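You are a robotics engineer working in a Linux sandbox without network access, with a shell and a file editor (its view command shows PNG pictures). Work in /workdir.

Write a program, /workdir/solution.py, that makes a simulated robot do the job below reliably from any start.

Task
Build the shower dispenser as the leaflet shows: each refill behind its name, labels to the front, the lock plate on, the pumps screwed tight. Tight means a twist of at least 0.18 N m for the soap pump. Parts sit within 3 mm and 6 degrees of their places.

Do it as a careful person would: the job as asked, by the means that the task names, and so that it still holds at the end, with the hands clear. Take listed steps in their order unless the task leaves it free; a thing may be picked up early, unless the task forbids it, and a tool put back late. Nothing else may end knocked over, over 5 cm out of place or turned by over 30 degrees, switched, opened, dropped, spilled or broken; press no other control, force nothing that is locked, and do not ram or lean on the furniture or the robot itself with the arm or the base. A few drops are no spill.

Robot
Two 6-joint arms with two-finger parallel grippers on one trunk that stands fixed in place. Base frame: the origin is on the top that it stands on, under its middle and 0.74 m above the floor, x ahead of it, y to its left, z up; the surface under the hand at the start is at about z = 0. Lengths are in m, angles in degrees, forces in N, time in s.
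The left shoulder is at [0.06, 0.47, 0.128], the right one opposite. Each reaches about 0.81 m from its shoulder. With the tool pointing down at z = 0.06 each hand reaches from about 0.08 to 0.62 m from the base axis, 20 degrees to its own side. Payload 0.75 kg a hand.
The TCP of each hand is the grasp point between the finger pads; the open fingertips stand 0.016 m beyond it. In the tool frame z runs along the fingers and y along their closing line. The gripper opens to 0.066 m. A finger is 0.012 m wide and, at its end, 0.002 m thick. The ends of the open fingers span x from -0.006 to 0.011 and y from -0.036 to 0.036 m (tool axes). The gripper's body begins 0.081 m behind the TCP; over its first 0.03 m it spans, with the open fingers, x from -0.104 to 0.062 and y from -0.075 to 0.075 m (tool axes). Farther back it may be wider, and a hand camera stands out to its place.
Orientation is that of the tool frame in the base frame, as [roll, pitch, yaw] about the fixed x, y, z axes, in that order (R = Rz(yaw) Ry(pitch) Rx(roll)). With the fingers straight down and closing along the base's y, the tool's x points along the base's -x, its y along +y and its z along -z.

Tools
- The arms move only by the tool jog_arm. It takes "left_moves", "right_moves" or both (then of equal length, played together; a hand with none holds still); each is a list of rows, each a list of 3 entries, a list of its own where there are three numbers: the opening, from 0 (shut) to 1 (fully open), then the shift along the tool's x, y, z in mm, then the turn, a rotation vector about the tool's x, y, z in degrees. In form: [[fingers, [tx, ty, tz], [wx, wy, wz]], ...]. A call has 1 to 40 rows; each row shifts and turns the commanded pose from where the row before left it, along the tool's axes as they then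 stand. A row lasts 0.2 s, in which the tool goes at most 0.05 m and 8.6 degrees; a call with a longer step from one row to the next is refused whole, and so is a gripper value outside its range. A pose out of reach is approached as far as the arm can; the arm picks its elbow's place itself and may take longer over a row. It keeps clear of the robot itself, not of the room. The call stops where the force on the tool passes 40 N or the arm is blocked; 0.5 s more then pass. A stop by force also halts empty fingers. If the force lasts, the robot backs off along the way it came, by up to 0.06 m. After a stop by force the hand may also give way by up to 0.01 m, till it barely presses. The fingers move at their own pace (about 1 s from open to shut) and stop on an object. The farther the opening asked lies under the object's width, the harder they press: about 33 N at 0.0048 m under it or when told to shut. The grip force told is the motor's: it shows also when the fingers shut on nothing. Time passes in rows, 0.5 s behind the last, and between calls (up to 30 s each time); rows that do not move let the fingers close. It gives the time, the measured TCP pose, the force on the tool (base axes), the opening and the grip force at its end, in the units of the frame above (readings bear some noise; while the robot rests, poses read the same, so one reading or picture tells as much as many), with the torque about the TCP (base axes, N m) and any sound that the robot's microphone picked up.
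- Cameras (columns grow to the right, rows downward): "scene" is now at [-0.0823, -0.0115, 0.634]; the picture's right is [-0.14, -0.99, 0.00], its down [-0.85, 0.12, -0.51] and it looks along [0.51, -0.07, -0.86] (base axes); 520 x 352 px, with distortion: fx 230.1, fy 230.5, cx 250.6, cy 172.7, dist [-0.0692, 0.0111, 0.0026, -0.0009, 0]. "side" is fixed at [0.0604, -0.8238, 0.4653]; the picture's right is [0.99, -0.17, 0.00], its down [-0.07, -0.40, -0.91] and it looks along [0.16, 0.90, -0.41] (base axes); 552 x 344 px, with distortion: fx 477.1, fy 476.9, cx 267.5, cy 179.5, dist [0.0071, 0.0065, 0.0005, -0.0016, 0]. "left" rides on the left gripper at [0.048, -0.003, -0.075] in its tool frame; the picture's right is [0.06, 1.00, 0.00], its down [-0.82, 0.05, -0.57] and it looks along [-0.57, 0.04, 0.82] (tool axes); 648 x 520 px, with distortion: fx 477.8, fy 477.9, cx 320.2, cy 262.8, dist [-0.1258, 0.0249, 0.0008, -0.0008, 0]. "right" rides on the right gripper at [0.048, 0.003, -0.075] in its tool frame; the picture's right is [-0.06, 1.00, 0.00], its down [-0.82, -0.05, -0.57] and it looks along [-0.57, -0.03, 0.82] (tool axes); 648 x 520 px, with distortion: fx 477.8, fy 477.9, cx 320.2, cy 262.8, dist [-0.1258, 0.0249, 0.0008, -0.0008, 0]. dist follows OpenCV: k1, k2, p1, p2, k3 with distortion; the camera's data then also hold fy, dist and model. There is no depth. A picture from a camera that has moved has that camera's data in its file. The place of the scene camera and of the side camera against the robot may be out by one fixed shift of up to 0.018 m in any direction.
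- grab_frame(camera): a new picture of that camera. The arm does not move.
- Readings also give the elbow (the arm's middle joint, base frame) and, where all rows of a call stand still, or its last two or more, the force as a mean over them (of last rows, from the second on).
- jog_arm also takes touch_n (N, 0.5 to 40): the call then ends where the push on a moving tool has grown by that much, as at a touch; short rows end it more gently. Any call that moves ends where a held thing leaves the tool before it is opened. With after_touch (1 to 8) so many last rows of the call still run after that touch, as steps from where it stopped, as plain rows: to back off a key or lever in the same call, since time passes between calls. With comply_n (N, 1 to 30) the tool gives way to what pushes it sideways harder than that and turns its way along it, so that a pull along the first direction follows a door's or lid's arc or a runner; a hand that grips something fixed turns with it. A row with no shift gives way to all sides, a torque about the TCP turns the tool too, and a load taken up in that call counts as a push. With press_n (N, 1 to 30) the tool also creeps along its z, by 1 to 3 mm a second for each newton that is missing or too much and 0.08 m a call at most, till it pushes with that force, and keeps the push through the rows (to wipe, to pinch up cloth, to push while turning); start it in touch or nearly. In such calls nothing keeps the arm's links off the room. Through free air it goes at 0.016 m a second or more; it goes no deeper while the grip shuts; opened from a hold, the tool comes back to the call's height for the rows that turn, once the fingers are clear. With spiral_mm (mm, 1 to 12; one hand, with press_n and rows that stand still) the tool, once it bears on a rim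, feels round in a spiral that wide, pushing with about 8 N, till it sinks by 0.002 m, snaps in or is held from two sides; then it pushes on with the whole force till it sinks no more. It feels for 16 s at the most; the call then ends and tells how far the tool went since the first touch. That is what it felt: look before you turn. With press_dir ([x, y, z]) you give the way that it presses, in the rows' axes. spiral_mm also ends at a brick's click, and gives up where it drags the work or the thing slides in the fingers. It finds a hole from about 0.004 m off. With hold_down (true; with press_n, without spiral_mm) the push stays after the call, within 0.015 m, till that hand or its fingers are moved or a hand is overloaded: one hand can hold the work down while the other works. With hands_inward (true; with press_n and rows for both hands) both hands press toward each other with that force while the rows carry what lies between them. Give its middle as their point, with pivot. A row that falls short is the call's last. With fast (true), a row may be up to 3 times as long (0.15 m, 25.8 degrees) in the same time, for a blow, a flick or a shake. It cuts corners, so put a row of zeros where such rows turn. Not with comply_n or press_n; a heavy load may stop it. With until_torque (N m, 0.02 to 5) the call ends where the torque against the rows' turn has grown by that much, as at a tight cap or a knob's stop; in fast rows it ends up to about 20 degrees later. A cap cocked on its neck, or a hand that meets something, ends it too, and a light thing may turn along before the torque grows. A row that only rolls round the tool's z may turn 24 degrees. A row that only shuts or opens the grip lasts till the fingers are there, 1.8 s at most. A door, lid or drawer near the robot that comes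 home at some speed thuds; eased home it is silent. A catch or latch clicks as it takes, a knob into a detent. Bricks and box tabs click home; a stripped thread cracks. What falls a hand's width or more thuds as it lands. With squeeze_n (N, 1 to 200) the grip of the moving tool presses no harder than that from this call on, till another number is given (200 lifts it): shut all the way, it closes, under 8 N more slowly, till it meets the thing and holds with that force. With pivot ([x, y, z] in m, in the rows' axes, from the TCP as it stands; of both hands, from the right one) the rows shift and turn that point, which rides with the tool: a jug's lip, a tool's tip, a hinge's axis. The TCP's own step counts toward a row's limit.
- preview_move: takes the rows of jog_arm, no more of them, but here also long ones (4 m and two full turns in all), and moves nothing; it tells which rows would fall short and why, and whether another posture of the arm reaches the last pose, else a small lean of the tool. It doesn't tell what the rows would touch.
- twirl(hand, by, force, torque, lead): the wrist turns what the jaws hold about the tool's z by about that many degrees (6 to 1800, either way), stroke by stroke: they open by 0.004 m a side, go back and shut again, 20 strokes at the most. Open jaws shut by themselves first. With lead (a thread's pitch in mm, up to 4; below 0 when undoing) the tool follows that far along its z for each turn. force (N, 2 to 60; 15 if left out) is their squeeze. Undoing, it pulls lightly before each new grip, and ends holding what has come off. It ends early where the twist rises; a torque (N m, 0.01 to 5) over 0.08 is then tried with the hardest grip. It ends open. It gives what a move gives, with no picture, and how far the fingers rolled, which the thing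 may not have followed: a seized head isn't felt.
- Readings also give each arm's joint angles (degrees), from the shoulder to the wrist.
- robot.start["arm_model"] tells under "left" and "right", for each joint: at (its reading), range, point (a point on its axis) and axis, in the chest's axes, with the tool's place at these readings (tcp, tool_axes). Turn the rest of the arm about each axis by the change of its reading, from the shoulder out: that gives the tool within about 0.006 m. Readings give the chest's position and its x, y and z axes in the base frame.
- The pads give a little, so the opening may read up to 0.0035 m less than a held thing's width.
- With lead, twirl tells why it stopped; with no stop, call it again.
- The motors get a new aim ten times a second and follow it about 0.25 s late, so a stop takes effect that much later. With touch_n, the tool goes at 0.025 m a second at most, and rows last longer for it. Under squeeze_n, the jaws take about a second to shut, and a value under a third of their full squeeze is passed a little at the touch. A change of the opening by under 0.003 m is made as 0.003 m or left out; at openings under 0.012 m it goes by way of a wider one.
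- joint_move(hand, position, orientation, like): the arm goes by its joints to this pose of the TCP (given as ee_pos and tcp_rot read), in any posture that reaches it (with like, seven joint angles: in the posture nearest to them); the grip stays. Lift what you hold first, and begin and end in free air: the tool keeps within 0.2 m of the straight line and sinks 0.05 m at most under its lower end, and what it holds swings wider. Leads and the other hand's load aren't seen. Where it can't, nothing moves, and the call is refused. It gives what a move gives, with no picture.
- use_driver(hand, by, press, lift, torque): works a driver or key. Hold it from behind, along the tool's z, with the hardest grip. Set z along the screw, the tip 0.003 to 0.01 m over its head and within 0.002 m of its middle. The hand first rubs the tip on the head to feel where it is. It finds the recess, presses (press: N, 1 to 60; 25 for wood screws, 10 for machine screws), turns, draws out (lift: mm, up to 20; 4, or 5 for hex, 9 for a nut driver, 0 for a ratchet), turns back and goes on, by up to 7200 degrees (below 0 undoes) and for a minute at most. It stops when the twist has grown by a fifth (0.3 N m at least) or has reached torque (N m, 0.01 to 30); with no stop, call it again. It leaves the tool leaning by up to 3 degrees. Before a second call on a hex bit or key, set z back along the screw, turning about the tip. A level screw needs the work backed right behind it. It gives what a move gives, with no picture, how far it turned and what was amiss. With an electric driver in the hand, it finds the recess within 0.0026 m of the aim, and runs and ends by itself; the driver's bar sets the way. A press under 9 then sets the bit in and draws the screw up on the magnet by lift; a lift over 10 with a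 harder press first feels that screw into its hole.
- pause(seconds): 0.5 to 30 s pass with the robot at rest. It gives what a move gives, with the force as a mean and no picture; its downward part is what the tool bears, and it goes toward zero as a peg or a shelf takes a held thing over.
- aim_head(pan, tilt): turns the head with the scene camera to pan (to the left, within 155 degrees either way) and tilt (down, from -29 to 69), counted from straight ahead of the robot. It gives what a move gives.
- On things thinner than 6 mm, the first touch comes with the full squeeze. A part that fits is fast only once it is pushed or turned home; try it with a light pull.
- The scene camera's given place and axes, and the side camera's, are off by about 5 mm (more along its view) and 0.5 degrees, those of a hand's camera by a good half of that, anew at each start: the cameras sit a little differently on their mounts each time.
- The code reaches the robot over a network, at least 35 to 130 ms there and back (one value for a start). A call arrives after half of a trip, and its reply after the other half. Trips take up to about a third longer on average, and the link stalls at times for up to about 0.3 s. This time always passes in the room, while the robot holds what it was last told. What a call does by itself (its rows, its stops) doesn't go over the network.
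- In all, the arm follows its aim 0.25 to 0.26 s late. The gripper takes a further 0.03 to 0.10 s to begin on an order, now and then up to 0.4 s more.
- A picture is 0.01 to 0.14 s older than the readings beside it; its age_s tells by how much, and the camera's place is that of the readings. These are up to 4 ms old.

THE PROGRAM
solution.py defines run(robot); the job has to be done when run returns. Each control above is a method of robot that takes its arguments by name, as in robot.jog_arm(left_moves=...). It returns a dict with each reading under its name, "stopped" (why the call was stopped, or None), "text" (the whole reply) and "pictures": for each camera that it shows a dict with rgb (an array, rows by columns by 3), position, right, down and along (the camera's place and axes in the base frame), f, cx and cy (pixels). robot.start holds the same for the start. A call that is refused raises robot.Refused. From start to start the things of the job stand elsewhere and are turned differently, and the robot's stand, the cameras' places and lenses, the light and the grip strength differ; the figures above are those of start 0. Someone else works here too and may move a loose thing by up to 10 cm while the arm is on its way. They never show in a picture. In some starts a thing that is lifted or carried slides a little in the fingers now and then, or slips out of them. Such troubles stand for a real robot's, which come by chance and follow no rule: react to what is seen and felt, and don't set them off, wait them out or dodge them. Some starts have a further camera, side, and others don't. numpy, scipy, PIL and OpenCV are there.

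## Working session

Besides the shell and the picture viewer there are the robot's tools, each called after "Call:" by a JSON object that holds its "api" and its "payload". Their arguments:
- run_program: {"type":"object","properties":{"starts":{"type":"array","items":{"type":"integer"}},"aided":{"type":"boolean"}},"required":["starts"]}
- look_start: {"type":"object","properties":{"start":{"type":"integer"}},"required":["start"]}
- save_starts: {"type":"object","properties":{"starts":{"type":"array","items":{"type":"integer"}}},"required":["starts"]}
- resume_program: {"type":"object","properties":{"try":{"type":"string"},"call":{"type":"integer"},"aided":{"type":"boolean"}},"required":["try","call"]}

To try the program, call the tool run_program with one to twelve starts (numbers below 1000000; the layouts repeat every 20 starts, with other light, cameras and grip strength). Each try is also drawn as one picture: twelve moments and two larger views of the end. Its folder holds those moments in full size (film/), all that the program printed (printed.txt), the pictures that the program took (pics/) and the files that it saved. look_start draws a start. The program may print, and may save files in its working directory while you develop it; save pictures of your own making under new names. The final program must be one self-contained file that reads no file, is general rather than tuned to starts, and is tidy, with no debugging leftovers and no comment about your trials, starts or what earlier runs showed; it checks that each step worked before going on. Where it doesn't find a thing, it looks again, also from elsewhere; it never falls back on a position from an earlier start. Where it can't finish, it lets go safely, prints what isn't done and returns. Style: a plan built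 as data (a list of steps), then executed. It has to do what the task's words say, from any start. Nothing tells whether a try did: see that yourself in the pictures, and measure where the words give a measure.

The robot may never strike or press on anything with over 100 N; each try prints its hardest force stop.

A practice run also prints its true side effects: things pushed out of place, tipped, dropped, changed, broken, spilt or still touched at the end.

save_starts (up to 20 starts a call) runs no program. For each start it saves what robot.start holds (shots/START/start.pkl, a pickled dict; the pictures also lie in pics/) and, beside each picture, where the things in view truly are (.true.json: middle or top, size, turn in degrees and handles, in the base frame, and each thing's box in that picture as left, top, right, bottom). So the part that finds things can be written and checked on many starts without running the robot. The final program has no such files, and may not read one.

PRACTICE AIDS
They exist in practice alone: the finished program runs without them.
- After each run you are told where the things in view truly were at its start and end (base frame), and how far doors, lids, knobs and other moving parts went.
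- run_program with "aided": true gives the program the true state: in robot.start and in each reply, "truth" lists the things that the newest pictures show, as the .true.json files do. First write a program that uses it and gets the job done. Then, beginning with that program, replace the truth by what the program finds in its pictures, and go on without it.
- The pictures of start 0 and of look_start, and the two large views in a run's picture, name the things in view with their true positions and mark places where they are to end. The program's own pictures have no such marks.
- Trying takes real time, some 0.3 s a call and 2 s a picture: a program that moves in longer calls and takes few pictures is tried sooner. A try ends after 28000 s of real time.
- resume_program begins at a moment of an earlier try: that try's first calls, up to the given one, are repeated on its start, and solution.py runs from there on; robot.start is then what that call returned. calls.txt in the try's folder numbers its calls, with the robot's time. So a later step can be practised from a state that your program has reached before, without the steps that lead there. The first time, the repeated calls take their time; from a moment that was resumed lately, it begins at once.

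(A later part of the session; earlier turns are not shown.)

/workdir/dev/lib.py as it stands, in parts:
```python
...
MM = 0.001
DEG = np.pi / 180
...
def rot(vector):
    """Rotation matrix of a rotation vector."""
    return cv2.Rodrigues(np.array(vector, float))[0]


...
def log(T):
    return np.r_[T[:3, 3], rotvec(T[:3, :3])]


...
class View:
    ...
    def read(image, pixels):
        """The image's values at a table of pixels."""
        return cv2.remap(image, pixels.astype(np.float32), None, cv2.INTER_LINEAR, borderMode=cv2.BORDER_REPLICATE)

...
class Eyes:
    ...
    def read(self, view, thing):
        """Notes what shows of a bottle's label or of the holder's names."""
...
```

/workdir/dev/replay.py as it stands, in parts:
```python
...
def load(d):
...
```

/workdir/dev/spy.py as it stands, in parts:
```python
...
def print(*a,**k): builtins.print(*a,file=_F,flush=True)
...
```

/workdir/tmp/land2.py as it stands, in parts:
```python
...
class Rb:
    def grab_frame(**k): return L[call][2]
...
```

```bash
cd /workdir && python - <<'E'
exec(open('/workdir/dev/replay.py').read())
L=load('024_start8')
for i,(n,k,o) in enumerate(L):
    if 626<i:
        s=[(t['name'][:6],np.round(np.array(t['centre'])*1000).astype(int).tolist(),round(t['yaw']),t['tilt']) for t in o.get('truth',[]) if t['name'] in('soap pump','shampoo refill','body wash refill')]
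        print(i,n[:4],list(k)[:1],o.get('time_s'),o.get('right_ft_force'),o.get('right_ft_torque'),o.get('right_opening'),s)
print(L[635][2]['text']); print(L[635][1]); print(L[635][2]['truth'])
E
ls runs/024_start8 runs/024_start8/film | head -40; ls runs/024_start8/pics | tail
```

```text
627 grab ['camera'] None None None None [('shampo', [380, 110, 74], -96, 0), ('body w', [367, -50, 74], -96, 0), ('soap p', [374, 110, 104], -94, 0), ('soap p', [361, -48, 104], -109, 0), ('soap p', [374, 37, 104], 177, 0)]
628 jog_ ['right_moves'] 1005.9 [7.7, 11.5, 2.2] [-0.08, 0.03, 0.0] 0.0492 [('shampo', [380, 110, 74], -96, 0), ('body w', [367, -50, 74], -96, 0), ('soap p', [374, 110, 104], -94, 0), ('soap p', [361, -48, 104], -109, 0), ('soap p', [374, 37, 104], 177, 0)]
629 jog_ ['right_moves'] 1006.9 [-1.1, -0.6, -3.5] [0.08, 0.02, 0.01] 0.0492 [('shampo', [380, 110, 74], -96, 0), ('body w', [367, -50, 74], -96, 0), ('soap p', [374, 110, 104], -94, 0), ('soap p', [361, -48, 104], -109, 0), ('soap p', [374, 37, 104], 177, 0)]
630 jog_ ['right_moves'] 1008.3 [-6.8, -7.2, -6.1] [0.16, -0.15, 0.05] 0.029 [('shampo', [380, 110, 74], -96, 0), ('body w', [367, -50, 74], -96, 0), ('soap p', [374, 110, 104], -94, 0), ('soap p', [361, -48, 104], -109, 0), ('soap p', [374, 37, 104], 177, 0)]
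631 jog_ ['right_moves'] 1009.3 [-1.5, -3.4, -2.5] [0.01, -0.09, 0.53] 0.029 [('shampo', [380, 110, 74], -96, 0), ('body w', [367, -50, 74], -96, 0), ('soap p', [374, 110, 104], -94, 0), ('soap p', [360, -48, 104], -109, 0), ('soap p', [374, 37, 104], 177, 0)]
632 jog_ ['right_moves'] 1010.3 [-3.4, -4.7, -3.7] [0.1, -0.11, 0.59] 0.029 [('shampo', [380, 110, 74], -96, 0), ('body w', [367, -50, 74], -96, 0), ('soap p', [374, 110, 104], -94, 0), ('soap p', [360, -48, 104], -110, 0), ('soap p', [374, 37, 104], 177, 0)]
633 jog_ ['right_moves'] 1011.3 [-4.9, -9.0, -6.4] [0.19, -0.14, 0.61] 0.0294 [('shampo', [380, 110, 74], -96, 0), ('body w', [367, -50, 74], -96, 0), ('soap p', [373, 110, 104], -94, 0), ('soap p', [360, -47, 104], -111, 0), ('soap p', [373, 37, 104], 177, 0)]
634 jog_ ['right_moves'] 1012.3 [2.1, 1.3, 0.4] [0.06, -0.01, 0.52] 0.0294 [('shampo', [380, 110, 74], -96, 0), ('body w', [367, -50, 74], -96, 0), ('soap p', [373, 110, 104], -94, 0), ('soap p', [360, -47, 104], -111, 0), ('soap p', [373, 37, 104], 177, 0)]
635 jog_ ['right_moves'] 1013.4 [-7.1, -13.5, 0.1] [0.22, 0.02, 0.5] 0.0297 [('shampo', [380, 110, 74], -96, 0), ('body w', [367, -50, 74], -96, 0), ('soap p', [374, 106, 104], -60, 0), ('soap p', [360, -47, 104], -111, 0), ('soap p', [373, 37, 104], 177, 0)]
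636 jog_ ['right_moves'] 1014.4 [5.5, 4.4, 0.2] [-0.14, 0.01, 0.44] 0.0297 [('shampo', [380, 110, 74], -96, 0), ('body w', [367, -50, 74], -96, 0), ('soap p', [374, 106, 104], -60, 0), ('soap p', [360, -47, 104], -111, 0), ('soap p', [373, 37, 104], 177, 0)]
637 jog_ ['right_moves'] 1015.4 [5.5, 5.4, 0.8] [-0.15, 0.01, 0.43] 0.0297 [('shampo', [380, 110, 74], -96, 0), ('body w', [367, -50, 74], -96, 0), ('soap p', [374, 106, 104], -60, 0), ('soap p', [360, -47, 104], -111, 0), ('soap p', [373, 37, 104], 177, 0)]
638 jog_ ['right_moves'] 1016.4 [7.9, 7.9, 2.2] [-0.12, 0.05, 0.2] 0.0294 [('shampo', [380, 110, 74], -96, 0), ('body w', [367, -50, 74], -96, 0), ('soap p', [374, 106, 104], -60, 0), ('soap p', [360, -47, 104], -111, 0), ('soap p', [373, 37, 104], 177, 0)]
639 jog_ ['right_moves'] 1017.4 [8.2, 8.2, 3.4] [-0.14, 0.08, 0.23] 0.0294 [('shampo', [380, 110, 74], -96, 0), ('body w', [367, -50, 74], -96, 0), ('soap p', [375, 106, 104], -60, 0), ('soap p', [360, -47, 104], -111, 0), ('soap p', [373, 37, 104], 177, 0)]
640 jog_ ['right_moves'] 1018.4 [9.5, 9.4, 2.8] [-0.22, 0.11, 0.29] 0.029 [('shampo', [380, 110, 74], -96, 0), ('body w', [367, -50, 74], -96, 0), ('soap p', [375, 106, 104], -60, 0), ('soap p', [360, -47, 104], -111, 0), ('soap p', [374, 37, 104], 177, 0)]
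641 jog_ ['right_moves'] 1019.4 [8.0, 7.0, 2.3] [0.05, 0.03, 0.41] 0.029 [('shampo', [380, 110, 74], -96, 0), ('body w', [367, -50, 74], -96, 0), ('soap p', [375, 106, 104], -60, 0), ('soap p', [360, -47, 104], -111, 0), ('soap p', [374, 37, 104], 177, 0)]
642 jog_ ['right_moves'] 1020.6 [0.0, -0.7, -1.4] [-0.06, -0.02, 0.1] 0.0488 [('shampo', [380, 110, 74], -96, 0), ('body w', [367, -50, 74], -96, 0), ('soap p', [375, 106, 104], -60, 0), ('soap p', [361, -48, 104], -111, 0), ('soap p', [374, 37, 104], 177, 0)]
643 jog_ ['right_moves'] 1022.4 [-7.8, -11.5, -4.7] [0.11, 0.01, -0.03] 0.0488 [('shampo', [380, 110, 74], -96, 0), ('body w', [367, -50, 74], -96, 0), ('soap p', [375, 106, 104], -60, 0), ('soap p', [361, -48, 104], -111, 0), ('soap p', [374, 37, 104], 177, 0)]
644 grab ['camera'] None None None None [('shampo', [380, 110, 74], -96, 0), ('body w', [367, -50, 74], -96, 0), ('soap p', [375, 106, 104], -60, 0), ('soap p', [361, -48, 104], -111, 0), ('soap p', [374, 37, 104], 177, 0)]
645 jog_ ['right_moves'] 1024.8 [0.5, -0.9, -3.9] [0.01, -0.07, -0.03] 0.0488 [('shampo', [380, 110, 74], -96, 0), ('body w', [367, -50, 74], -96, 0), ('soap p', [375, 106, 104], -60, 0), ('soap p', [361, -48, 104], -111, 0), ('soap p', [374, 37, 104], 177, 0)]
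646 jog_ ['right_moves'] 1029.5 [5.2, 2.3, 4.7] [-0.04, 0.05, 0.07] 0.0488 [('shampo', [380, 110, 74], -96, 0), ('body w', [367, -50, 74], -96, 0), ('soap p', [375, 106, 104], -60, 0), ('soap p', [361, -48, 104], -111, 0), ('soap p', [374, 37, 104], 177, 0)]
647 jog_ ['right_moves'] 1030.5 [1.4, -0.5, 2.7] [0.08, 0.0, 0.1] 0.0488 [('shampo', [380, 110, 74], -96, 0), ('body w', [367, -50, 74], -96, 0), ('soap p', [375, 106, 104], -60, 0), ('soap p', [361, -48, 104], -111, 0), ('soap p', [374, 37, 104], 177, 0)]
time_s: 1013.4
left_ee_pos: [0.3368, 0.3802, 0.2799]
left_tcp_rot: [-175.9, 1.1, 165.5]
left_ft_force: [0.0, -0.6, -0.1]
left_ft_torque: [0.02, -0.01, 0.01]
left_opening: 0.0488
left_finger_force: 0.1
left_joint angles: [15.2, -13.1, 0.0, 94.4, 4.1, 97.6, 1.1]
left_elbow: [0.051, 0.4728, 0.434]
right_ee_pos: [0.3703, -0.0485, 0.1405]
right_tcp_rot: [177.3, -4.6, -14.5]
right_ft_force: [-7.1, -13.5, 0.1]
right_ft_torque: [0.22, 0.02, 0.5]
right_opening: 0.0297
right_finger_force: 25.8
right_joint angles: [55.6, 36.7, 0.0, 52.1, -5.3, 92.2, -109.9]
right_elbow: [0.1879, -0.283, 0.3329]
right joints allow a turn about the tool's z of: [280.0, -60.0]
chest position: [-0.0001, -0.0001, 0.128]
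chest axes: [[1.0, 0.0, 0.0], [0.0, 1.0, 0.0], [0.0, 0.0, 1.0]]
head pan, tilt: [-0.1, 62.1]
{'right_moves': [[0.0, [-4.116764, -2.589443, 9.448779], [-0.867747, -0.312146, 1.756765]], [0.0, [0.0, 0.0, 0.0], [0.0, 0.0, 0.0]]]}
[{'name': 'dispenser holder', 'centre': [0.374, 0.03, 0.07], 'size': [0.29, 0.084, 0.14], 'yaw': -95.0, 'tilt': 0, 'foot_top_z': [0.0, 0.14]}, {'name': 'shampoo refill', 'centre': [0.38, 0.11, 0.074], 'size': [0.048, 0.048, 0.119], 'yaw': -96.0, 'tilt': 0, 'foot_top_z': [0.014, 0.133]}, {'name': 'conditioner refill', 'centre': [0.373, 0.03, 0.074], 'size': [0.048, 0.048, 0.119], 'yaw': -95.0, 'tilt': 0, 'foot_top_z': [0.014, 0.133]}, {'name': 'body wash refill', 'centre': [0.367, -0.05, 0.074], 'size': [0.048, 0.048, 0.119], 'yaw': -96.0, 'tilt': 0, 'foot_top_z': [0.014, 0.133]}, {'name': 'lock plate', 'centre': [0.374, 0.03, 0.117], 'size': [0.28, 0.042, 0.006], 'yaw': 85.0, 'tilt': 0, 'foot_top_z': [0.114, 0.12]}, {'name': 'soap pump', 'centre': [0.374, 0.106, 0.104], 'size': [0.031, 0.044, 0.116], 'yaw': -60.0, 'tilt': 0, 'foot_top_z': [0.046, 0.162]}, {'name': 'soap pump', 'centre': [0.36, -0.047, 0.104], 'size': [0.031, 0.044, 0.116], 'yaw': -111.0, 'tilt': 0, 'foot_top_z': [0.046, 0.162]}, {'name': 'soap pump', 'centre': [0.373, 0.037, 0.104], 'size': [0.031, 0.044, 0.116], 'yaw': 177.0, 'tilt': 0, 'foot_top_z': [0.046, 0.162]}, {'name': 'pump stand', 'centre': [0.387, -0.232, 0.037], 'size': [0.09, 0.18, 0.074], 'yaw': -93.0, 'tilt': 0, 'foot_top_z': [0.0, 0.074]}, {'name': 'plate rest', 'centre': [0.215, 0.103, 0.008], 'size': [0.102, 0.068, 0.016], 'yaw': -76.0, 'tilt': 0, 'foot_top_z': [0.0, 0.016]}, {'name': 'leaflet', 'centre': [0.599, 0.159, 0.133], 'size': [0.42, 0.193, 0.265], 'yaw': -80.0, 'tilt': 0, 'foot_top_z': [0.0, 0.265]}]
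runs/024_start8:
calls.txt
film
film.png
log.pkl
pics
printed.txt
solution.py
spy.txt
v008.jpg
v012.jpg
v014.jpg
v018.jpg
v020.jpg
v025.jpg
v027.jpg
v029.jpg
v033.jpg
v035.jpg
v037.jpg
v039.jpg
v041.jpg
v043.jpg
v048.jpg
v052.jpg
v057.jpg
v061.jpg
v066.jpg
v077.jpg
v080.jpg
v084.jpg
v087.jpg
v091.jpg
v095.jpg
v100.jpg
v108.jpg
v111.jpg
v116.jpg
v119.jpg
v123.jpg
641_right.json
641_right.png
643_right.json
643_right.png
668_right.json
668_right.png
672_right.json
672_right.png
689_right.json
689_right.png
```

```bash
cd /workdir && cat > tmp/yawscan.py <<'E'
exec(open('/workdir/dev/replay.py').read())
# changes of a screwed pump's yaw while no hand is on it
for d in sorted(glob.glob('/workdir/runs/0'+sys.argv[1]+'*_start*')):
    try: L=pickle.load(open(d+'/log.pkl','rb'))
    except Exception: continue
    last={}; out=[]; hands={}
    for i,(n,k,o) in enumerate(L):
        for s in ('left','right'):
            if s+'_ee_pos' in o: hands[s]=np.array(o[s+'_ee_pos'])
        T=o.get('truth',[]); H=[t for t in T if t['name']=='dispenser holder']
        if H: h=H[0]
        for t in T:
            if t['name']=='soap pump' and 0.1<t['centre'][2]<0.112 and t['tilt']<4:
                c=np.array(t['centre']); x=(rot(-Z*h['yaw']*DEG)@(c-h['centre']))
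                if abs(x[1])>.02: continue
                key=round(x[0]/.08); near=min(np.linalg.norm((p-c)[:2])+max(p[2]-.17,0) for p in hands.values())
                if key in last:
                    y,j,nr=last[key]; dy=(t['yaw']-y+180)%360-180
                    if abs(dy)>2.5 and near>.04 and nr>.04: out.append('#%d-%d p%d %+.0f near %.0f'%(j,i,key,dy,near/MM))
                last[key]=(t['yaw'],i,near)
    print(d.split('/')[-1],len(L),out)
E
python tmp/yawscan.py 19; python tmp/yawscan.py 2; python - <<'E'
import cv2,numpy as np,glob
a=cv2.imread('/workdir/runs/024_start8/v627.jpg'); b=cv2.imread('/workdir/runs/024_start8/v644.jpg')
print(sorted(glob.glob('/workdir/runs/024_start8/film/*')))
cv2.imwrite('/workdir/tmp/m.png',np.hstack([a,b]))
E
```

```text
019_start1 670 []
019_start15 566 []
019_start2 506 []
019_start3 1284 []
020_start10 595 []
020_start11 601 []
020_start12 572 []
020_start4 753 []
020_start7 629 []
020_start8 572 []
021_start13 632 []
021_start14 123 []
021_start16 288 []
021_start17 77 []
021_start18 646 []
021_start19 231 []
022_start14 996 []
022_start16 629 []
022_start17 618 []
022_start19 257 []
022_start5 442 []
022_start6 585 []
023_start0 570 []
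023_start11 546 []
023_start14 619 []
023_start3 660 []
023_start5 580 []
023_start9 1236 []
024_start1 626 []
024_start10 637 []
024_start2 551 []
024_start4 599 ['#577-578 p0 +39 near 79']
024_start6 565 []
024_start7 546 []
024_start8 648 ['#634-635 p-1 +34 near 155']
024_start9 555 []
['/workdir/runs/024_start8/film/00_0s.png', '/workdir/runs/024_start8/film/01_69s.png', '/workdir/runs/024_start8/film/02_109s.png', '/workdir/runs/024_start8/film/03_159s.png', '/workdir/runs/024_start8/film/04_209s.png', '/workdir/runs/024_start8/film/05_291s.png', '/workdir/runs/024_start8/film/06_384s.png', '/workdir/runs/024_start8/film/07_556s.png', '/workdir/runs/024_start8/film/08_626s.png', '/workdir/runs/024_start8/film/09_774s.png', '/workdir/runs/024_start8/film/10_848s.png', '/workdir/runs/024_start8/film/11_1031s.png']
```

View /workdir/tmp/m.png

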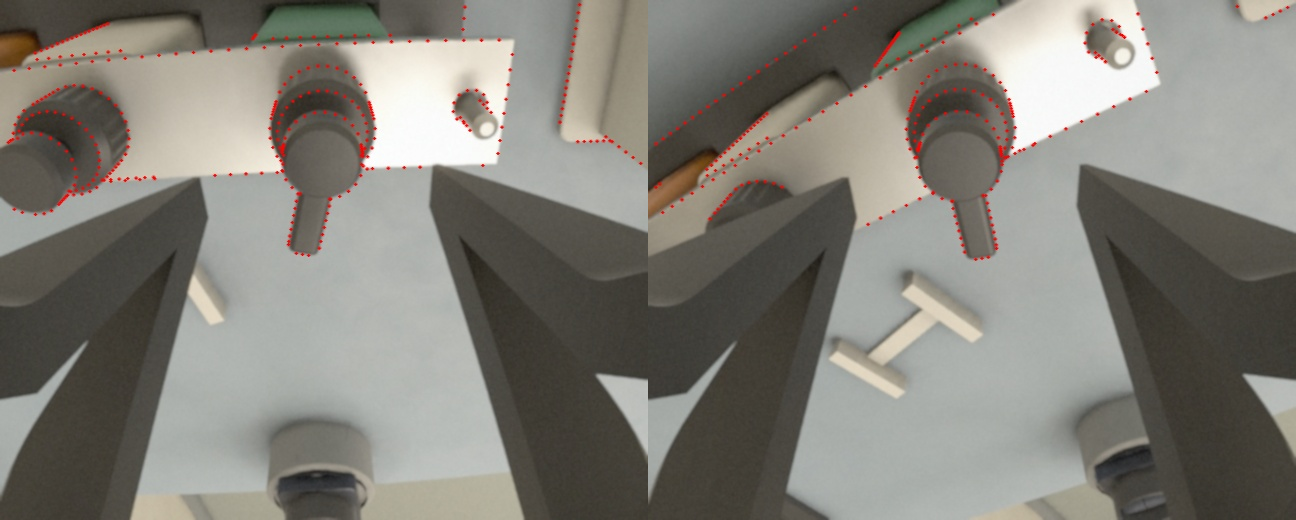

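```bash
cd /workdir && python - <<'E'
exec(open('/workdir/dev/replay.py').read())
L=load('024_start4')
for i,(n,k,o) in enumerate(L):
    if 572<i:
        s=[(t['name'][:4],np.round(np.array(t['centre'])*1000).astype(int).tolist(),round(t['yaw']),t['tilt']) for t in o.get('truth',[]) if t['name'] in('soap pump','lock plate')]
        r=k.get('right_moves',[[0,[0,0,0],[0,0,0]]])
        print(i,n[:4],o.get('time_s'),np.round(np.sum([x[1] for x in r],0),1),o.get('right_ee_pos'),o.get('right_ft_force'),o.get('right_ft_torque'),s)
E
awk '/^#(5[6-9][0-9]) /' runs/024_start4/spy.txt | cut -c1-200; cat runs/024_start4/printed.txt | tail -20
```

```text
573 jog_ 906.1 [ -1.4  -0.9 -46.2] [0.3659, -0.0892, 0.1948] [-5.9, -7.3, -3.5] [0.01, -0.09, -0.01] [('lock', [378, -6, 117], 76, 0), ('soap', [393, 75, 104], -121, 0), ('soap', [353, -85, 104], -76, 0), ('soap', [372, -4, 104], -104, 0)]
574 grab None [0 0 0] None None None [('lock', [378, -6, 117], 76, 0), ('soap', [393, 75, 104], -121, 0), ('soap', [353, -85, 104], -76, 0), ('soap', [372, -4, 104], -104, 0)]
575 jog_ 908.8 [2.8 4.3 2.8] [0.3661, -0.0878, 0.1949] [0.5, -1.5, 1.9] [-0.03, 0.04, -0.1] [('lock', [378, -6, 117], 76, 0), ('soap', [393, 75, 104], -121, 0), ('soap', [353, -85, 104], -76, 0), ('soap', [372, -4, 104], -104, 0)]
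576 grab None [0 0 0] None None None [('lock', [378, -6, 117], 76, 0), ('soap', [393, 75, 104], -121, 0), ('soap', [353, -85, 104], -76, 0), ('soap', [372, -4, 104], -104, 0)]
577 jog_ 911.2 [ 1.4  3.  55. ] [0.364, -0.0874, 0.1435] [1.1, 1.5, 2.8] [-0.1, -0.02, -0.09] [('lock', [378, -6, 117], 76, 0), ('soap', [393, 75, 104], -121, 0), ('soap', [353, -85, 104], -76, 0), ('soap', [372, -4, 104], -104, 0)]
578 jog_ 912.5 [0. 0. 0.] [0.3648, -0.088, 0.1429] [0.5, -1.2, 4.1] [0.08, 0.08, 0.03] [('lock', [378, -6, 117], 76, 0), ('soap', [393, 75, 104], -121, 0), ('soap', [353, -85, 104], -76, 0), ('soap', [373, -9, 104], -65, 0)]
579 jog_ 913.5 [0. 0. 0.] [0.3648, -0.0881, 0.143] [-3.4, -5.8, -0.1] [0.25, -0.02, 0.13] [('lock', [378, -6, 117], 76, 0), ('soap', [393, 75, 104], -121, 0), ('soap', [353, -84, 104], -78, 0), ('soap', [373, -9, 104], -65, 0)]
580 jog_ 914.5 [0. 0. 0.] [0.3648, -0.0881, 0.143] [-4.4, -6.6, 0.3] [0.27, -0.02, 0.15] [('lock', [378, -6, 117], 76, 0), ('soap', [393, 75, 104], -121, 0), ('soap', [352, -84, 104], -81, 0), ('soap', [373, -9, 104], -65, 0)]
581 jog_ 915.4 [0. 0. 0.] [0.3647, -0.0882, 0.1429] [-4.4, -7.2, 0.6] [0.26, -0.01, 0.07] [('lock', [378, -6, 117], 76, 0), ('soap', [393, 75, 104], -121, 0), ('soap', [352, -84, 104], -83, 0), ('soap', [373, -9, 104], -65, 0)]
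582 jog_ 916.4 [ 0.3 -0.2  0.5] [0.3647, -0.0882, 0.1429] [-4.0, -7.1, 0.7] [0.22, -0.03, 0.09] [('lock', [378, -6, 117], 76, 0), ('soap', [393, 75, 104], -121, 0), ('soap', [352, -84, 104], -86, 0), ('soap', [373, -9, 104], -65, 0)]
583 jog_ 917.3 [ 0.3 -0.5 -8.3] [0.3647, -0.0883, 0.1428] [1.3, 0.3, -1.1] [0.05, -0.01, 0.12] [('lock', [378, -6, 117], 76, 0), ('soap', [393, 75, 104], -121, 0), ('soap', [352, -83, 104], -88, 0), ('soap', [373, -9, 104], -65, 0)]
584 jog_ 918.3 [ 0. -0.  0.] [0.3647, -0.0883, 0.1428] [1.1, -0.9, 0.0] [0.0, 0.04, 0.12] [('lock', [378, -6, 117], 76, 0), ('soap', [393, 75, 104], -121, 0), ('soap', [352, -83, 104], -90, 0), ('soap', [373, -9, 104], -65, 0)]
585 jog_ 919.3 [ 0. -0.  0.] [0.3647, -0.0883, 0.1428] [3.0, 2.0, 1.6] [0.04, 0.07, 0.1] [('lock', [378, -6, 117], 76, 0), ('soap', [392, 75, 104], -121, 0), ('soap', [352, -83, 104], -93, 0), ('soap', [373, -9, 104], -65, 0)]
586 jog_ 920.2 [ 0. -0.  0.] [0.3647, -0.0884, 0.1428] [2.7, 0.4, -0.7] [0.15, -0.01, 0.11] [('lock', [378, -6, 117], 76, 0), ('soap', [392, 75, 104], -121, 0), ('soap', [352, -82, 104], -95, 0), ('soap', [373, -9, 104], -65, 0)]
587 jog_ 921.2 [ 0. -0.  0.] [0.3647, -0.0885, 0.1428] [1.9, 1.4, -0.4] [0.2, -0.01, 0.18] [('lock', [378, -6, 117], 76, 0), ('soap', [392, 75, 104], -121, 0), ('soap', [352, -82, 104], -98, 0), ('soap', [373, -9, 104], -65, 0)]
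588 jog_ 922.1 [ 0. -0.  0.] [0.3647, -0.0887, 0.1429] [2.6, 0.0, -1.3] [0.21, -0.06, 0.19] [('lock', [378, -6, 117], 76, 0), ('soap', [392, 75, 104], -121, 0), ('soap', [352, -82, 104], -100, 0), ('soap', [373, -9, 104], -65, 0)]
589 jog_ 923.1 [ 0. -0.  0.] [0.3647, -0.0888, 0.1429] [2.2, 1.9, 0.1] [0.12, 0.01, 0.27] [('lock', [378, -6, 117], 76, 0), ('soap', [392, 75, 104], -121, 0), ('soap', [352, -82, 104], -102, 0), ('soap', [373, -9, 104], -65, 0)]
590 jog_ 924.0 [ 0.  -0.1  0. ] [0.3646, -0.0889, 0.1429] [-0.7, -3.3, -2.7] [0.0, -0.06, 0.38] [('lock', [379, -6, 117], 76, 0), ('soap', [393, 75, 104], -121, 0), ('soap', [353, -81, 104], -104, 0), ('soap', [373, -9, 104], -65, 0)]
591 jog_ 925.0 [ 0.  -0.1  0. ] [0.3643, -0.0889, 0.1429] [-1.5, -3.7, -2.8] [-0.02, -0.05, 0.41] [('lock', [379, -6, 117], 76, 0), ('soap', [393, 75, 104], -121, 0), ('soap', [353, -81, 104], -104, 0), ('soap', [373, -9, 104], -65, 0)]
592 jog_ 926.0 [-3.9 -2.8  0.2] [0.3635, -0.0888, 0.1427] [-0.5, -1.3, -1.8] [-0.05, -0.05, 0.51] [('lock', [379, -6, 117], 76, 0), ('soap', [393, 75, 104], -121, 0), ('soap', [353, -81, 104], -105, 0), ('soap', [373, -9, 104], -65, 0)]
593 jog_ 927.1 [0. 0. 0.] [0.3635, -0.0886, 0.1428] [-2.9, -2.9, -1.7] [-0.07, 0.01, 0.08] [('lock', [379, -6, 117], 76, 0), ('soap', [393, 75, 104], -121, 0), ('soap', [353, -81, 104], -105, 0), ('soap', [373, -9, 104], -65, 0)]
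594 jog_ 928.9 [ -1.4  -0.2 -45.6] [0.3642, -0.0883, 0.1926] [-7.2, -8.8, -4.1] [-0.01, -0.06, 0.04] [('lock', [379, -6, 117], 76, 0), ('soap', [393, 75, 104], -121, 0), ('soap', [353, -81, 104], -105, 0), ('soap', [373, -9, 104], -65, 0)]
595 grab None [0 0 0] None None None [('lock', [379, -6, 117], 76, 0), ('soap', [393, 75, 104], -121, 0), ('soap', [353, -81, 104], -105, 0), ('soap', [373, -9, 104], -65, 0)]
596 jog_ 931.1 [ 11.3 -22.9 -86.1] [0.3516, -0.1051, 0.2766] [-4.3, -3.9, -4.7] [0.01, -0.05, -0.02] [('lock', [379, -6, 117], 76, 0), ('soap', [393, 75, 104], -121, 0), ('soap', [353, -81, 104], -105, 0), ('soap', [373, -9, 104], -65, 0)]
597 jog_ 935.3 [  42.3 -286.4   12.1] [0.3197, -0.4, 0.2788] [5.0, 3.5, 3.4] [-0.08, -0.04, -0.1] [('lock', [379, -6, 117], 76, 0), ('soap', [393, 75, 104], -121, 0), ('soap', [353, -81, 104], -105, 0), ('soap', [373, -9, 104], -65, 0)]
598 jog_ 936.2 [-5.7  3.5 -0.2] [0.3209, -0.3989, 0.2781] [-3.8, -1.6, -4.1] [0.1, -0.02, 0.1] [('lock', [379, -6, 117], 76, 0), ('soap', [393, 75, 104], -121, 0), ('soap', [353, -81, 104], -105, 0), ('soap', [373, -9, 104], -65, 0)]
#563   see *pump 0.80{7.0 6.1 1.4 -0.2 t0/0} pump  0.53 lock  0.89 holde 0.96 body  0.57
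#563   stroke ['right'] now 645 guess 645 z 34.5 tight False []
#567   see pump 0.92 pump 0.89 *pump 0.76{7.0 6.2 1.3 0.1 t0/0} lock  0.82 holde 0.99 condi 0.68 shamp 0.69 body  0.60
#574   see *pump 0.80{7.4 5.4 2.1 0.6 t1/0} lock  0.80
#574   stroke ['right'] now 699 guess 700 z 33.9 tight False []
#576   see *pump 0.75{7.3 5.4 1.9 0.5 t1/0} lock  0.85
#595   see *pump 0.77{7.6 6.6 1.2 0.8 t1/0} lock  0.85 pump 0.51 pump  0.63
#595   stroke ['right'] now 728 guess 728 z 33.0 tight True [0.12, 0.14, 0.06, 0.08, 0.12, 0.12, 0.1, 0.11, 0.18, 0.19, 0.27, 0.37, 0.4, 0.51]
#595 t=929 cpu=125 STEP clear the hands
The dispenser is built. END calls 599 cpu 125 
```

```bash
cd /workdir && grep -n " 91[0-3]\.\| 90[6-9]\." runs/024_start4/calls.txt | cut -c1-200; head -5 runs/024_start4/calls.txt | cut -c1-200; grep -n " 101[0-4]\." runs/024_start8/calls.txt | cut -c1-200; python - <<'E'
exec(open('/workdir/dev/replay.py').read())
L=load('024_start4')
for i in (577,578,579): print(L[i][1]); print(L[i][2]['text'][-700:])
print(L[578][2].keys())
E
```

```text
573:573 906.1 s jog_arm
574:574 906.2 s grab_frame
575:575 908.8 s jog_arm
576:576 908.9 s grab_frame
577:577 911.2 s jog_arm
578:578 912.5 s jog_arm
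579:579 913.5 s jog_arm
1 1.2 s jog_arm
2 4.8 s jog_arm
3 5.9 s jog_arm
4 7.1 s jog_arm
5 10.6 s jog_arm
632:632 1010.3 s jog_arm
633:633 1011.3 s jog_arm
634:634 1012.3 s jog_arm
635:635 1013.4 s jog_arm
636:636 1014.4 s jog_arm
{'right_moves': [[0.7393939393939393, [1.173048, -0.401223, 4.397742], [-0.328807, -0.750193, -0.059434]], [0.7393939393939393, [0.072182, 0.367294, 10.535704], [0.056244, 0.109137, -0.076352]], [0.7393939393939393, [0.049823, 0.388036, 10.529547], [0.053875, 0.110449, -0.074054]], [0.7393939393939393, [-0.462221, 0.97059, 19.01047], [0.461661, 1.022508, -0.108742]], [0.7393939393939393, [0.570369, 1.679514, 10.510129], [-0.310418, 0.274304, -0.058937]], [0.7393939393939393, [0.0, 0.0, 0.0], [0.0, 0.0, 0.0]]]}

left_ft_force: [0.5, 0.1, 0.6]
left_ft_torque: [0.0, -0.03, 0.0]
left_opening: 0.0485
left_finger_force: 0.1
left_joint angles: [15.5, -14.3, 0.0, 95.6, 3.9, 98.1, -0.2]
left_elbow: [0.044, 0.4741, 0.4331]
right_ee_pos: [0.364, -0.0874, 0.1435]
right_tcp_rot: [-177.4, -1.5, -152.1]
right_ft_force: [1.1, 1.5, 2.8]
right_ft_torque: [-0.1, -0.02, -0.09]
right_opening: 0.0492
right_finger_force: 0.0
right_joint angles: [52.2, 29.1, 0.0, 64.4, -1.7, 89.0, 24.3]
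right_elbow: [0.1809, -0.3141, 0.3611]
right joints allow a turn about the tool's z of: [150.0, -200.0]
chest position: [-0.0001, 0.0001, 0.1279]
chest axes: [[1.0, 0.0, 0.0], [0.0, 1.0, 0.0], [0.0, 0.0, 1.0]]
head pan, tilt: [-0.1, 62.1]
{'right_moves': [[0.0, [0.0, 0.0, 0.0], [0.0, 0.0, 0.0]], [0.0, [0.0, 0.0, 0.0], [0.0, 0.0, 0.0]]]}
: [0.02, 0.01, -0.01]
left_opening: 0.0485
left_finger_force: 0.1
left_joint angles: [15.5, -14.3, 0.0, 95.6, 3.9, 98.1, -0.2]
left_elbow: [0.044, 0.4741, 0.4331]
right_ee_pos: [0.3648, -0.088, 0.1429]
right_tcp_rot: [-177.2, -1.5, -152.1]
right_ft_force: [0.5, -1.2, 4.1]
right_mean force: [0.95, 0.38, 3.48]
right_ft_torque: [0.08, 0.08, 0.03]
right_opening: 0.0296
right_finger_force: 24.1
right_joint angles: [52.2, 29.1, 0.0, 64.5, -1.9, 89.0, 24.3]
right_elbow: [0.1809, -0.3141, 0.3611]
right joints allow a turn about the tool's z of: [150.0, -200.0]
chest position: [-0.0001, 0.0001, 0.1279]
chest axes: [[1.0, 0.0, 0.0001], [0.0, 1.0, 0.0], [-0.0001, 0.0, 1.0]]
head pan, tilt: [-0.1, 62.1]
{'right_moves': [[0.0, [0.0, 0.0, 0.0], [0.0, 0.0, 2.495699]], [0.0, [0.0, 0.0, 0.0], [0.0, 0.0, 0.0]]]}
_force: [0.6, -0.5, -0.4]
left_ft_torque: [-0.04, -0.02, 0.02]
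left_opening: 0.0485
left_finger_force: 0.0
left_joint angles: [15.5, -14.3, 0.0, 95.6, 3.9, 98.1, -0.2]
left_elbow: [0.044, 0.4741, 0.4331]
right_ee_pos: [0.3648, -0.0881, 0.143]
right_tcp_rot: [-177.2, -1.4, -154.2]
right_ft_force: [-3.4, -5.8, -0.1]
right_ft_torque: [0.25, -0.02, 0.13]
right_opening: 0.0296
right_finger_force: 24.0
right_joint angles: [52.2, 29.1, 0.0, 64.5, -1.9, 89.0, 26.3]
right_elbow: [0.1809, -0.3141, 0.3611]
right joints allow a turn about the tool's z of: [140.0, -200.0]
chest position: [-0.0001, 0.0001, 0.1279]
chest axes: [[1.0, 0.0, 0.0], [0.0, 1.0, 0.0], [0.0, 0.0, 1.0]]
head pan, tilt: [-0.1, 62.1]
dict_keys(['stopped', 'text', 'time_s', 'left_ee_pos', 'left_tcp_rot', 'left_ft_force', 'left_mean force', 'left_ft_torque', 'left_opening', 'left_finger_force', 'left_joint angles', 'left_elbow', 'right_ee_pos', 'right_tcp_rot', 'right_ft_force', 'right_mean force', 'right_ft_torque', 'right_opening', 'right_finger_force', 'right_joint angles', 'right_elbow', "right joints allow a turn about the tool's z of", 'chest position', 'chest axes', 'head pan, tilt', 'truth', 'pictures'])
```

```bash
cd /workdir && cat > solution.py <<'E'
import numpy as np
def run(robot):
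    def show(tag,r):
        print(tag,r.get('time_s'),[(round(t['yaw']),round(t['centre'][2]*1000)) for t in r['truth'] if t['name']=='soap pump'],r.get('right_ft_force'),r.get('right_ft_torque'))
    O=[0,0,0]
    show('start',robot.start)
    show('close',robot.jog_arm(right_moves=[[0.0,O,O]]*2))
    r=robot.grab_frame(camera='scene'); show('scene',r)
    for i in range(25):
        show('open',robot.jog_arm(right_moves=[[0.7394,O,O]]*2))
        show('close',robot.jog_arm(right_moves=[[0.0,O,O]]*2))
    show('open',robot.jog_arm(right_moves=[[0.7394,O,O]]*2))
E
```

```text
(no output)
```

Call:
{"api": "resume_program", "payload": {"try": "024_start4", "call": 577, "aided": true}}

```text
start 4: the program ran to its end; ended at 981 s after 53 calls; force stops 0; side effects: none; picture: runs/025_start4/film.png
truly, at the start (base frame, m): dispenser holder middle [0.379, -0.006, 0.07], turned -104.0 degrees; shampoo refill middle [0.45, 0.247, 0.06], turned -105.0 degrees; conditioner refill middle [0.432, 0.339, 0.06], turned -106.0 degrees; body wash refill middle [0.242, 0.259, 0.06], turned 20.0 degrees; lock plate middle [0.194, 0.021, 0.019], turned -97.0 degrees; soap pump middle [0.246, -0.251, 0.07], turned -14.0 degrees; soap pump middle [0.309, -0.266, 0.07], turned -14.0 degrees; soap pump middle [0.373, -0.282, 0.07], turned -14.0 degrees; pump stand middle [0.311, -0.259, 0.037], turned -104.0 degrees; plate rest middle [0.194, 0.021, 0.008], turned -97.0 degrees; leaflet middle [0.613, 0.157, 0.133], turned -86.0 degrees
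truly, at the end (base frame, m): dispenser holder middle [0.379, -0.006, 0.07], turned -104.0 degrees; shampoo refill middle [0.398, 0.072, 0.074], turned -106.0 degrees; conditioner refill middle [0.379, -0.006, 0.074], turned -106.0 degrees; body wash refill middle [0.359, -0.083, 0.074], turned -105.0 degrees; lock plate middle [0.378, -0.006, 0.117], turned 76.0 degrees; soap pump middle [0.393, 0.075, 0.104], turned -121.0 degrees; soap pump middle [0.352, -0.085, 0.104], turned -76.0 degrees; soap pump middle [0.373, -0.009, 0.104], turned -65.0 degrees; pump stand middle [0.308, -0.261, 0.037], turned -103.0 degrees; plate rest middle [0.194, 0.022, 0.008], turned -97.0 degrees; leaflet middle [0.613, 0.157, 0.133], turned -86.0 degrees
121, 104), (-76, 104), (-65, 104)] [-2.3, -3.0, -0.9] [0.06, 0.01, 0.0]
close 944.4 [(-121, 104), (-76, 104), (-65, 104)] [-2.4, -2.2, 0.6] [0.13, -0.05, 0.02]
open 945.6 [(-121, 104), (-76, 104), (-65, 104)] [0.1, 2.0, 0.7] [-0.07, 0.03, -0.02]
close 946.9 [(-121, 104), (-76, 104), (-65, 104)] [3.2, 5.3, 3.3] [-0.27, 0.05, -0.01]
open 948.5 [(-121, 104), (-76, 104), (-65, 104)] [-0.9, -1.1, -1.2] [0.09, 0.03, -0.01]
close 949.9 [(-121, 104), (-76, 104), (-65, 104)] [-4.1, -3.5, 0.5] [0.18, -0.2, 0.0]
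open 951.6 [(-121, 104), (-76, 104), (-65, 104)] [-2.2, -2.2, -1.5] [0.08, 0.0, 0.04]
close 953.0 [(-121, 104), (-76, 104), (-65, 104)] [-2.3, -2.1, -0.1] [0.19, -0.04, 0.07]
open 954.3 [(-121, 104), (-76, 104), (-65, 104)] [1.3, 1.2, 0.2] [-0.07, 0.02, 0.01]
close 955.7 [(-121, 104), (-76, 104), (-65, 104)] [4.4, 4.5, 3.3] [-0.27, 0.02, 0.0]
open 957.3 [(-121, 104), (-76, 104), (-65, 104)] [-0.2, -1.3, -0.5] [0.06, 0.03, 0.0]
close 958.6 [(-121, 104), (-76, 104), (-65, 104)] [1.1, 1.0, 1.0] [0.15, 0.03, 0.03]
open 959.8 [(-121, 104), (-76, 104), (-65, 104)] [-3.8, -3.1, -1.2] [0.01, -0.06, -0.02]
close 961.1 [(-121, 104), (-76, 104), (-65, 104)] [-1.3, -3.3, 0.6] [0.2, -0.03, 0.02]
open 962.3 [(-121, 104), (-76, 104), (-65, 104)] [-1.3, -3.3, -0.4] [0.06, 0.0, 0.06]
close 963.7 [(-121, 104), (-76, 104), (-65, 104)] [1.2, 1.1, -0.3] [0.16, 0.04, 0.03]
open 964.8 [(-121, 104), (-76, 104), (-65, 104)] [1.0, 1.8, 0.8] [-0.09, 0.01, -0.05]
close 966.2 [(-121, 104), (-76, 104), (-65, 104)] [2.7, 5.1, 3.9] [-0.26, 0.06, -0.01]
open 967.8 [(-121, 104), (-76, 104), (-65, 104)] [-0.5, -1.7, 0.3] [0.07, 0.01, 0.0]
close 969.1 [(-121, 104), (-76, 104), (-65, 104)] [1.1, 2.8, -0.5] [0.13, 0.04, 0.01]
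open 970.3 [(-121, 104), (-76, 104), (-65, 104)] [-3.5, -3.8, -1.6] [-0.01, -0.1, -0.06]
close 971.4 [(-121, 104), (-76, 104), (-65, 104)] [-1.1, -3.7, 0.3] [0.24, -0.03, 0.01]
open 972.8 [(-121, 104), (-76, 104), (-65, 104)] [-2.5, -2.7, -1.0] [0.09, 0.03, 0.05]
close 974.1 [(-121, 104), (-76, 104), (-65, 104)] [0.9, 0.6, 0.5] [0.19, 0.03, 0.01]
open 975.3 [(-121, 104), (-76, 104), (-65, 104)] [-3.1, -4.2, -0.6] [0.03, -0.08, -0.01]
close 976.6 [(-121, 104), (-76, 104), (-65, 104)] [-4.0, -6.1, 0.0] [0.27, -0.02, 0.0]
open 978.2 [(-121, 104), (-76, 104), (-65, 104)] [-1.9, -2.8, -0.9] [0.1, 0.02, -0.01]
close 979.6 [(-121, 104), (-76, 104), (-65, 104)] [1.8, 1.9, -0.9] [0.2, 0.04, 0.0]
open 980.9 [(-121, 104), (-76, 104), (-65, 104)] [-2.8, -3.7, -1.4] [0.02, -0.04, -0.05]
```

```bash
cd /workdir && head -8 runs/025_start4/printed.txt; cat > solution.py <<'E'
import numpy as np
def run(robot):
    def show(tag,r):
        print(tag,r.get('time_s'),[(round(t['yaw']),round(t['centre'][2]*1000)) for t in r['truth'] if t['name']=='soap pump'],r.get('right_ft_force'),r.get('right_opening'))
    O=[0,0,0]
    show('start',robot.start)
    for i in range(4): show('pause',robot.pause(seconds=1))
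    show('close',robot.jog_arm(right_moves=[[0.0,O,O]]*2))
    show('open',robot.jog_arm(right_moves=[[0.7394,O,O]]*2))
E
```

```text
start 911.2 [(-121, 104), (-76, 104), (-104, 104)] [0.6, -0.1, 2.2] [-0.07, -0.01, -0.05]
close 912.5 [(-121, 104), (-76, 104), (-65, 104)] [0.8, 0.3, 5.0] [0.14, 0.06, 0.03]
scene None [(-121, 104), (-76, 104), (-65, 104)] None None
open 913.8 [(-121, 104), (-76, 104), (-65, 104)] [-0.2, -0.7, 1.0] [0.02, 0.04, -0.04]
close 915.1 [(-121, 104), (-76, 104), (-65, 104)] [0.3, -0.5, 4.0] [0.05, 0.05, 0.07]
open 916.3 [(-121, 104), (-76, 104), (-65, 104)] [0.5, -0.7, 2.5] [0.03, 0.05, 0.08]
close 917.6 [(-121, 104), (-76, 104), (-65, 104)] [-2.0, -3.6, 0.1] [0.3, 0.0, 0.07]
open 918.8 [(-121, 104), (-76, 104), (-65, 104)] [-3.1, -5.9, -0.4] [0.1, -0.01, 0.05]
```

Call:
{"api": "resume_program", "payload": {"try": "024_start4", "call": 577, "aided": true}}

```text
start 4: the program ran to its end; ended at 921 s after 6 calls; force stops 0; side effects: none; picture: runs/026_start4/film.png
truly, at the start (base frame, m): dispenser holder middle [0.379, -0.006, 0.07], turned -104.0 degrees; shampoo refill middle [0.45, 0.247, 0.06], turned -105.0 degrees; conditioner refill middle [0.432, 0.339, 0.06], turned -106.0 degrees; body wash refill middle [0.242, 0.259, 0.06], turned 20.0 degrees; lock plate middle [0.194, 0.021, 0.019], turned -97.0 degrees; soap pump middle [0.246, -0.251, 0.07], turned -14.0 degrees; soap pump middle [0.309, -0.266, 0.07], turned -14.0 degrees; soap pump middle [0.373, -0.282, 0.07], turned -14.0 degrees; pump stand middle [0.311, -0.259, 0.037], turned -104.0 degrees; plate rest middle [0.194, 0.021, 0.008], turned -97.0 degrees; leaflet middle [0.613, 0.157, 0.133], turned -86.0 degrees
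truly, at the end (base frame, m): dispenser holder middle [0.379, -0.006, 0.07], turned -104.0 degrees; shampoo refill middle [0.398, 0.072, 0.074], turned -106.0 degrees; conditioner refill middle [0.379, -0.006, 0.074], turned -106.0 degrees; body wash refill middle [0.359, -0.083, 0.074], turned -106.0 degrees; lock plate middle [0.379, -0.006, 0.117], turned 76.0 degrees; soap pump middle [0.393, 0.075, 0.104], turned -121.0 degrees; soap pump middle [0.353, -0.085, 0.104], turned -76.0 degrees; soap pump middle [0.372, -0.004, 0.104], turned -104.0 degrees; pump stand middle [0.308, -0.261, 0.037], turned -103.0 degrees; plate rest middle [0.194, 0.022, 0.008], turned -97.0 degrees; leaflet middle [0.613, 0.157, 0.133], turned -86.0 degrees
start 911.2 [(-121, 104), (-76, 104), (-104, 104)] [0.6, -0.1, 2.2] 0.0492
pause 912.7 [(-121, 104), (-76, 104), (-104, 104)] [-0.2, 0.7, 1.6] 0.0492
pause 914.3 [(-121, 104), (-76, 104), (-104, 104)] [-0.8, -0.5, 1.5] 0.0492
pause 915.8 [(-121, 104), (-76, 104), (-104, 104)] [0.1, -0.4, 1.9] 0.0492
pause 917.4 [(-121, 104), (-76, 104), (-104, 104)] [-0.5, 0.2, 1.9] 0.0492
close 918.7 [(-121, 104), (-76, 104), (-104, 104)] [1.6, 2.6, 6.0] 0.0292
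open 920.9 [(-121, 104), (-76, 104), (-104, 104)] [-0.6, -1.2, -0.7] 0.0492
```

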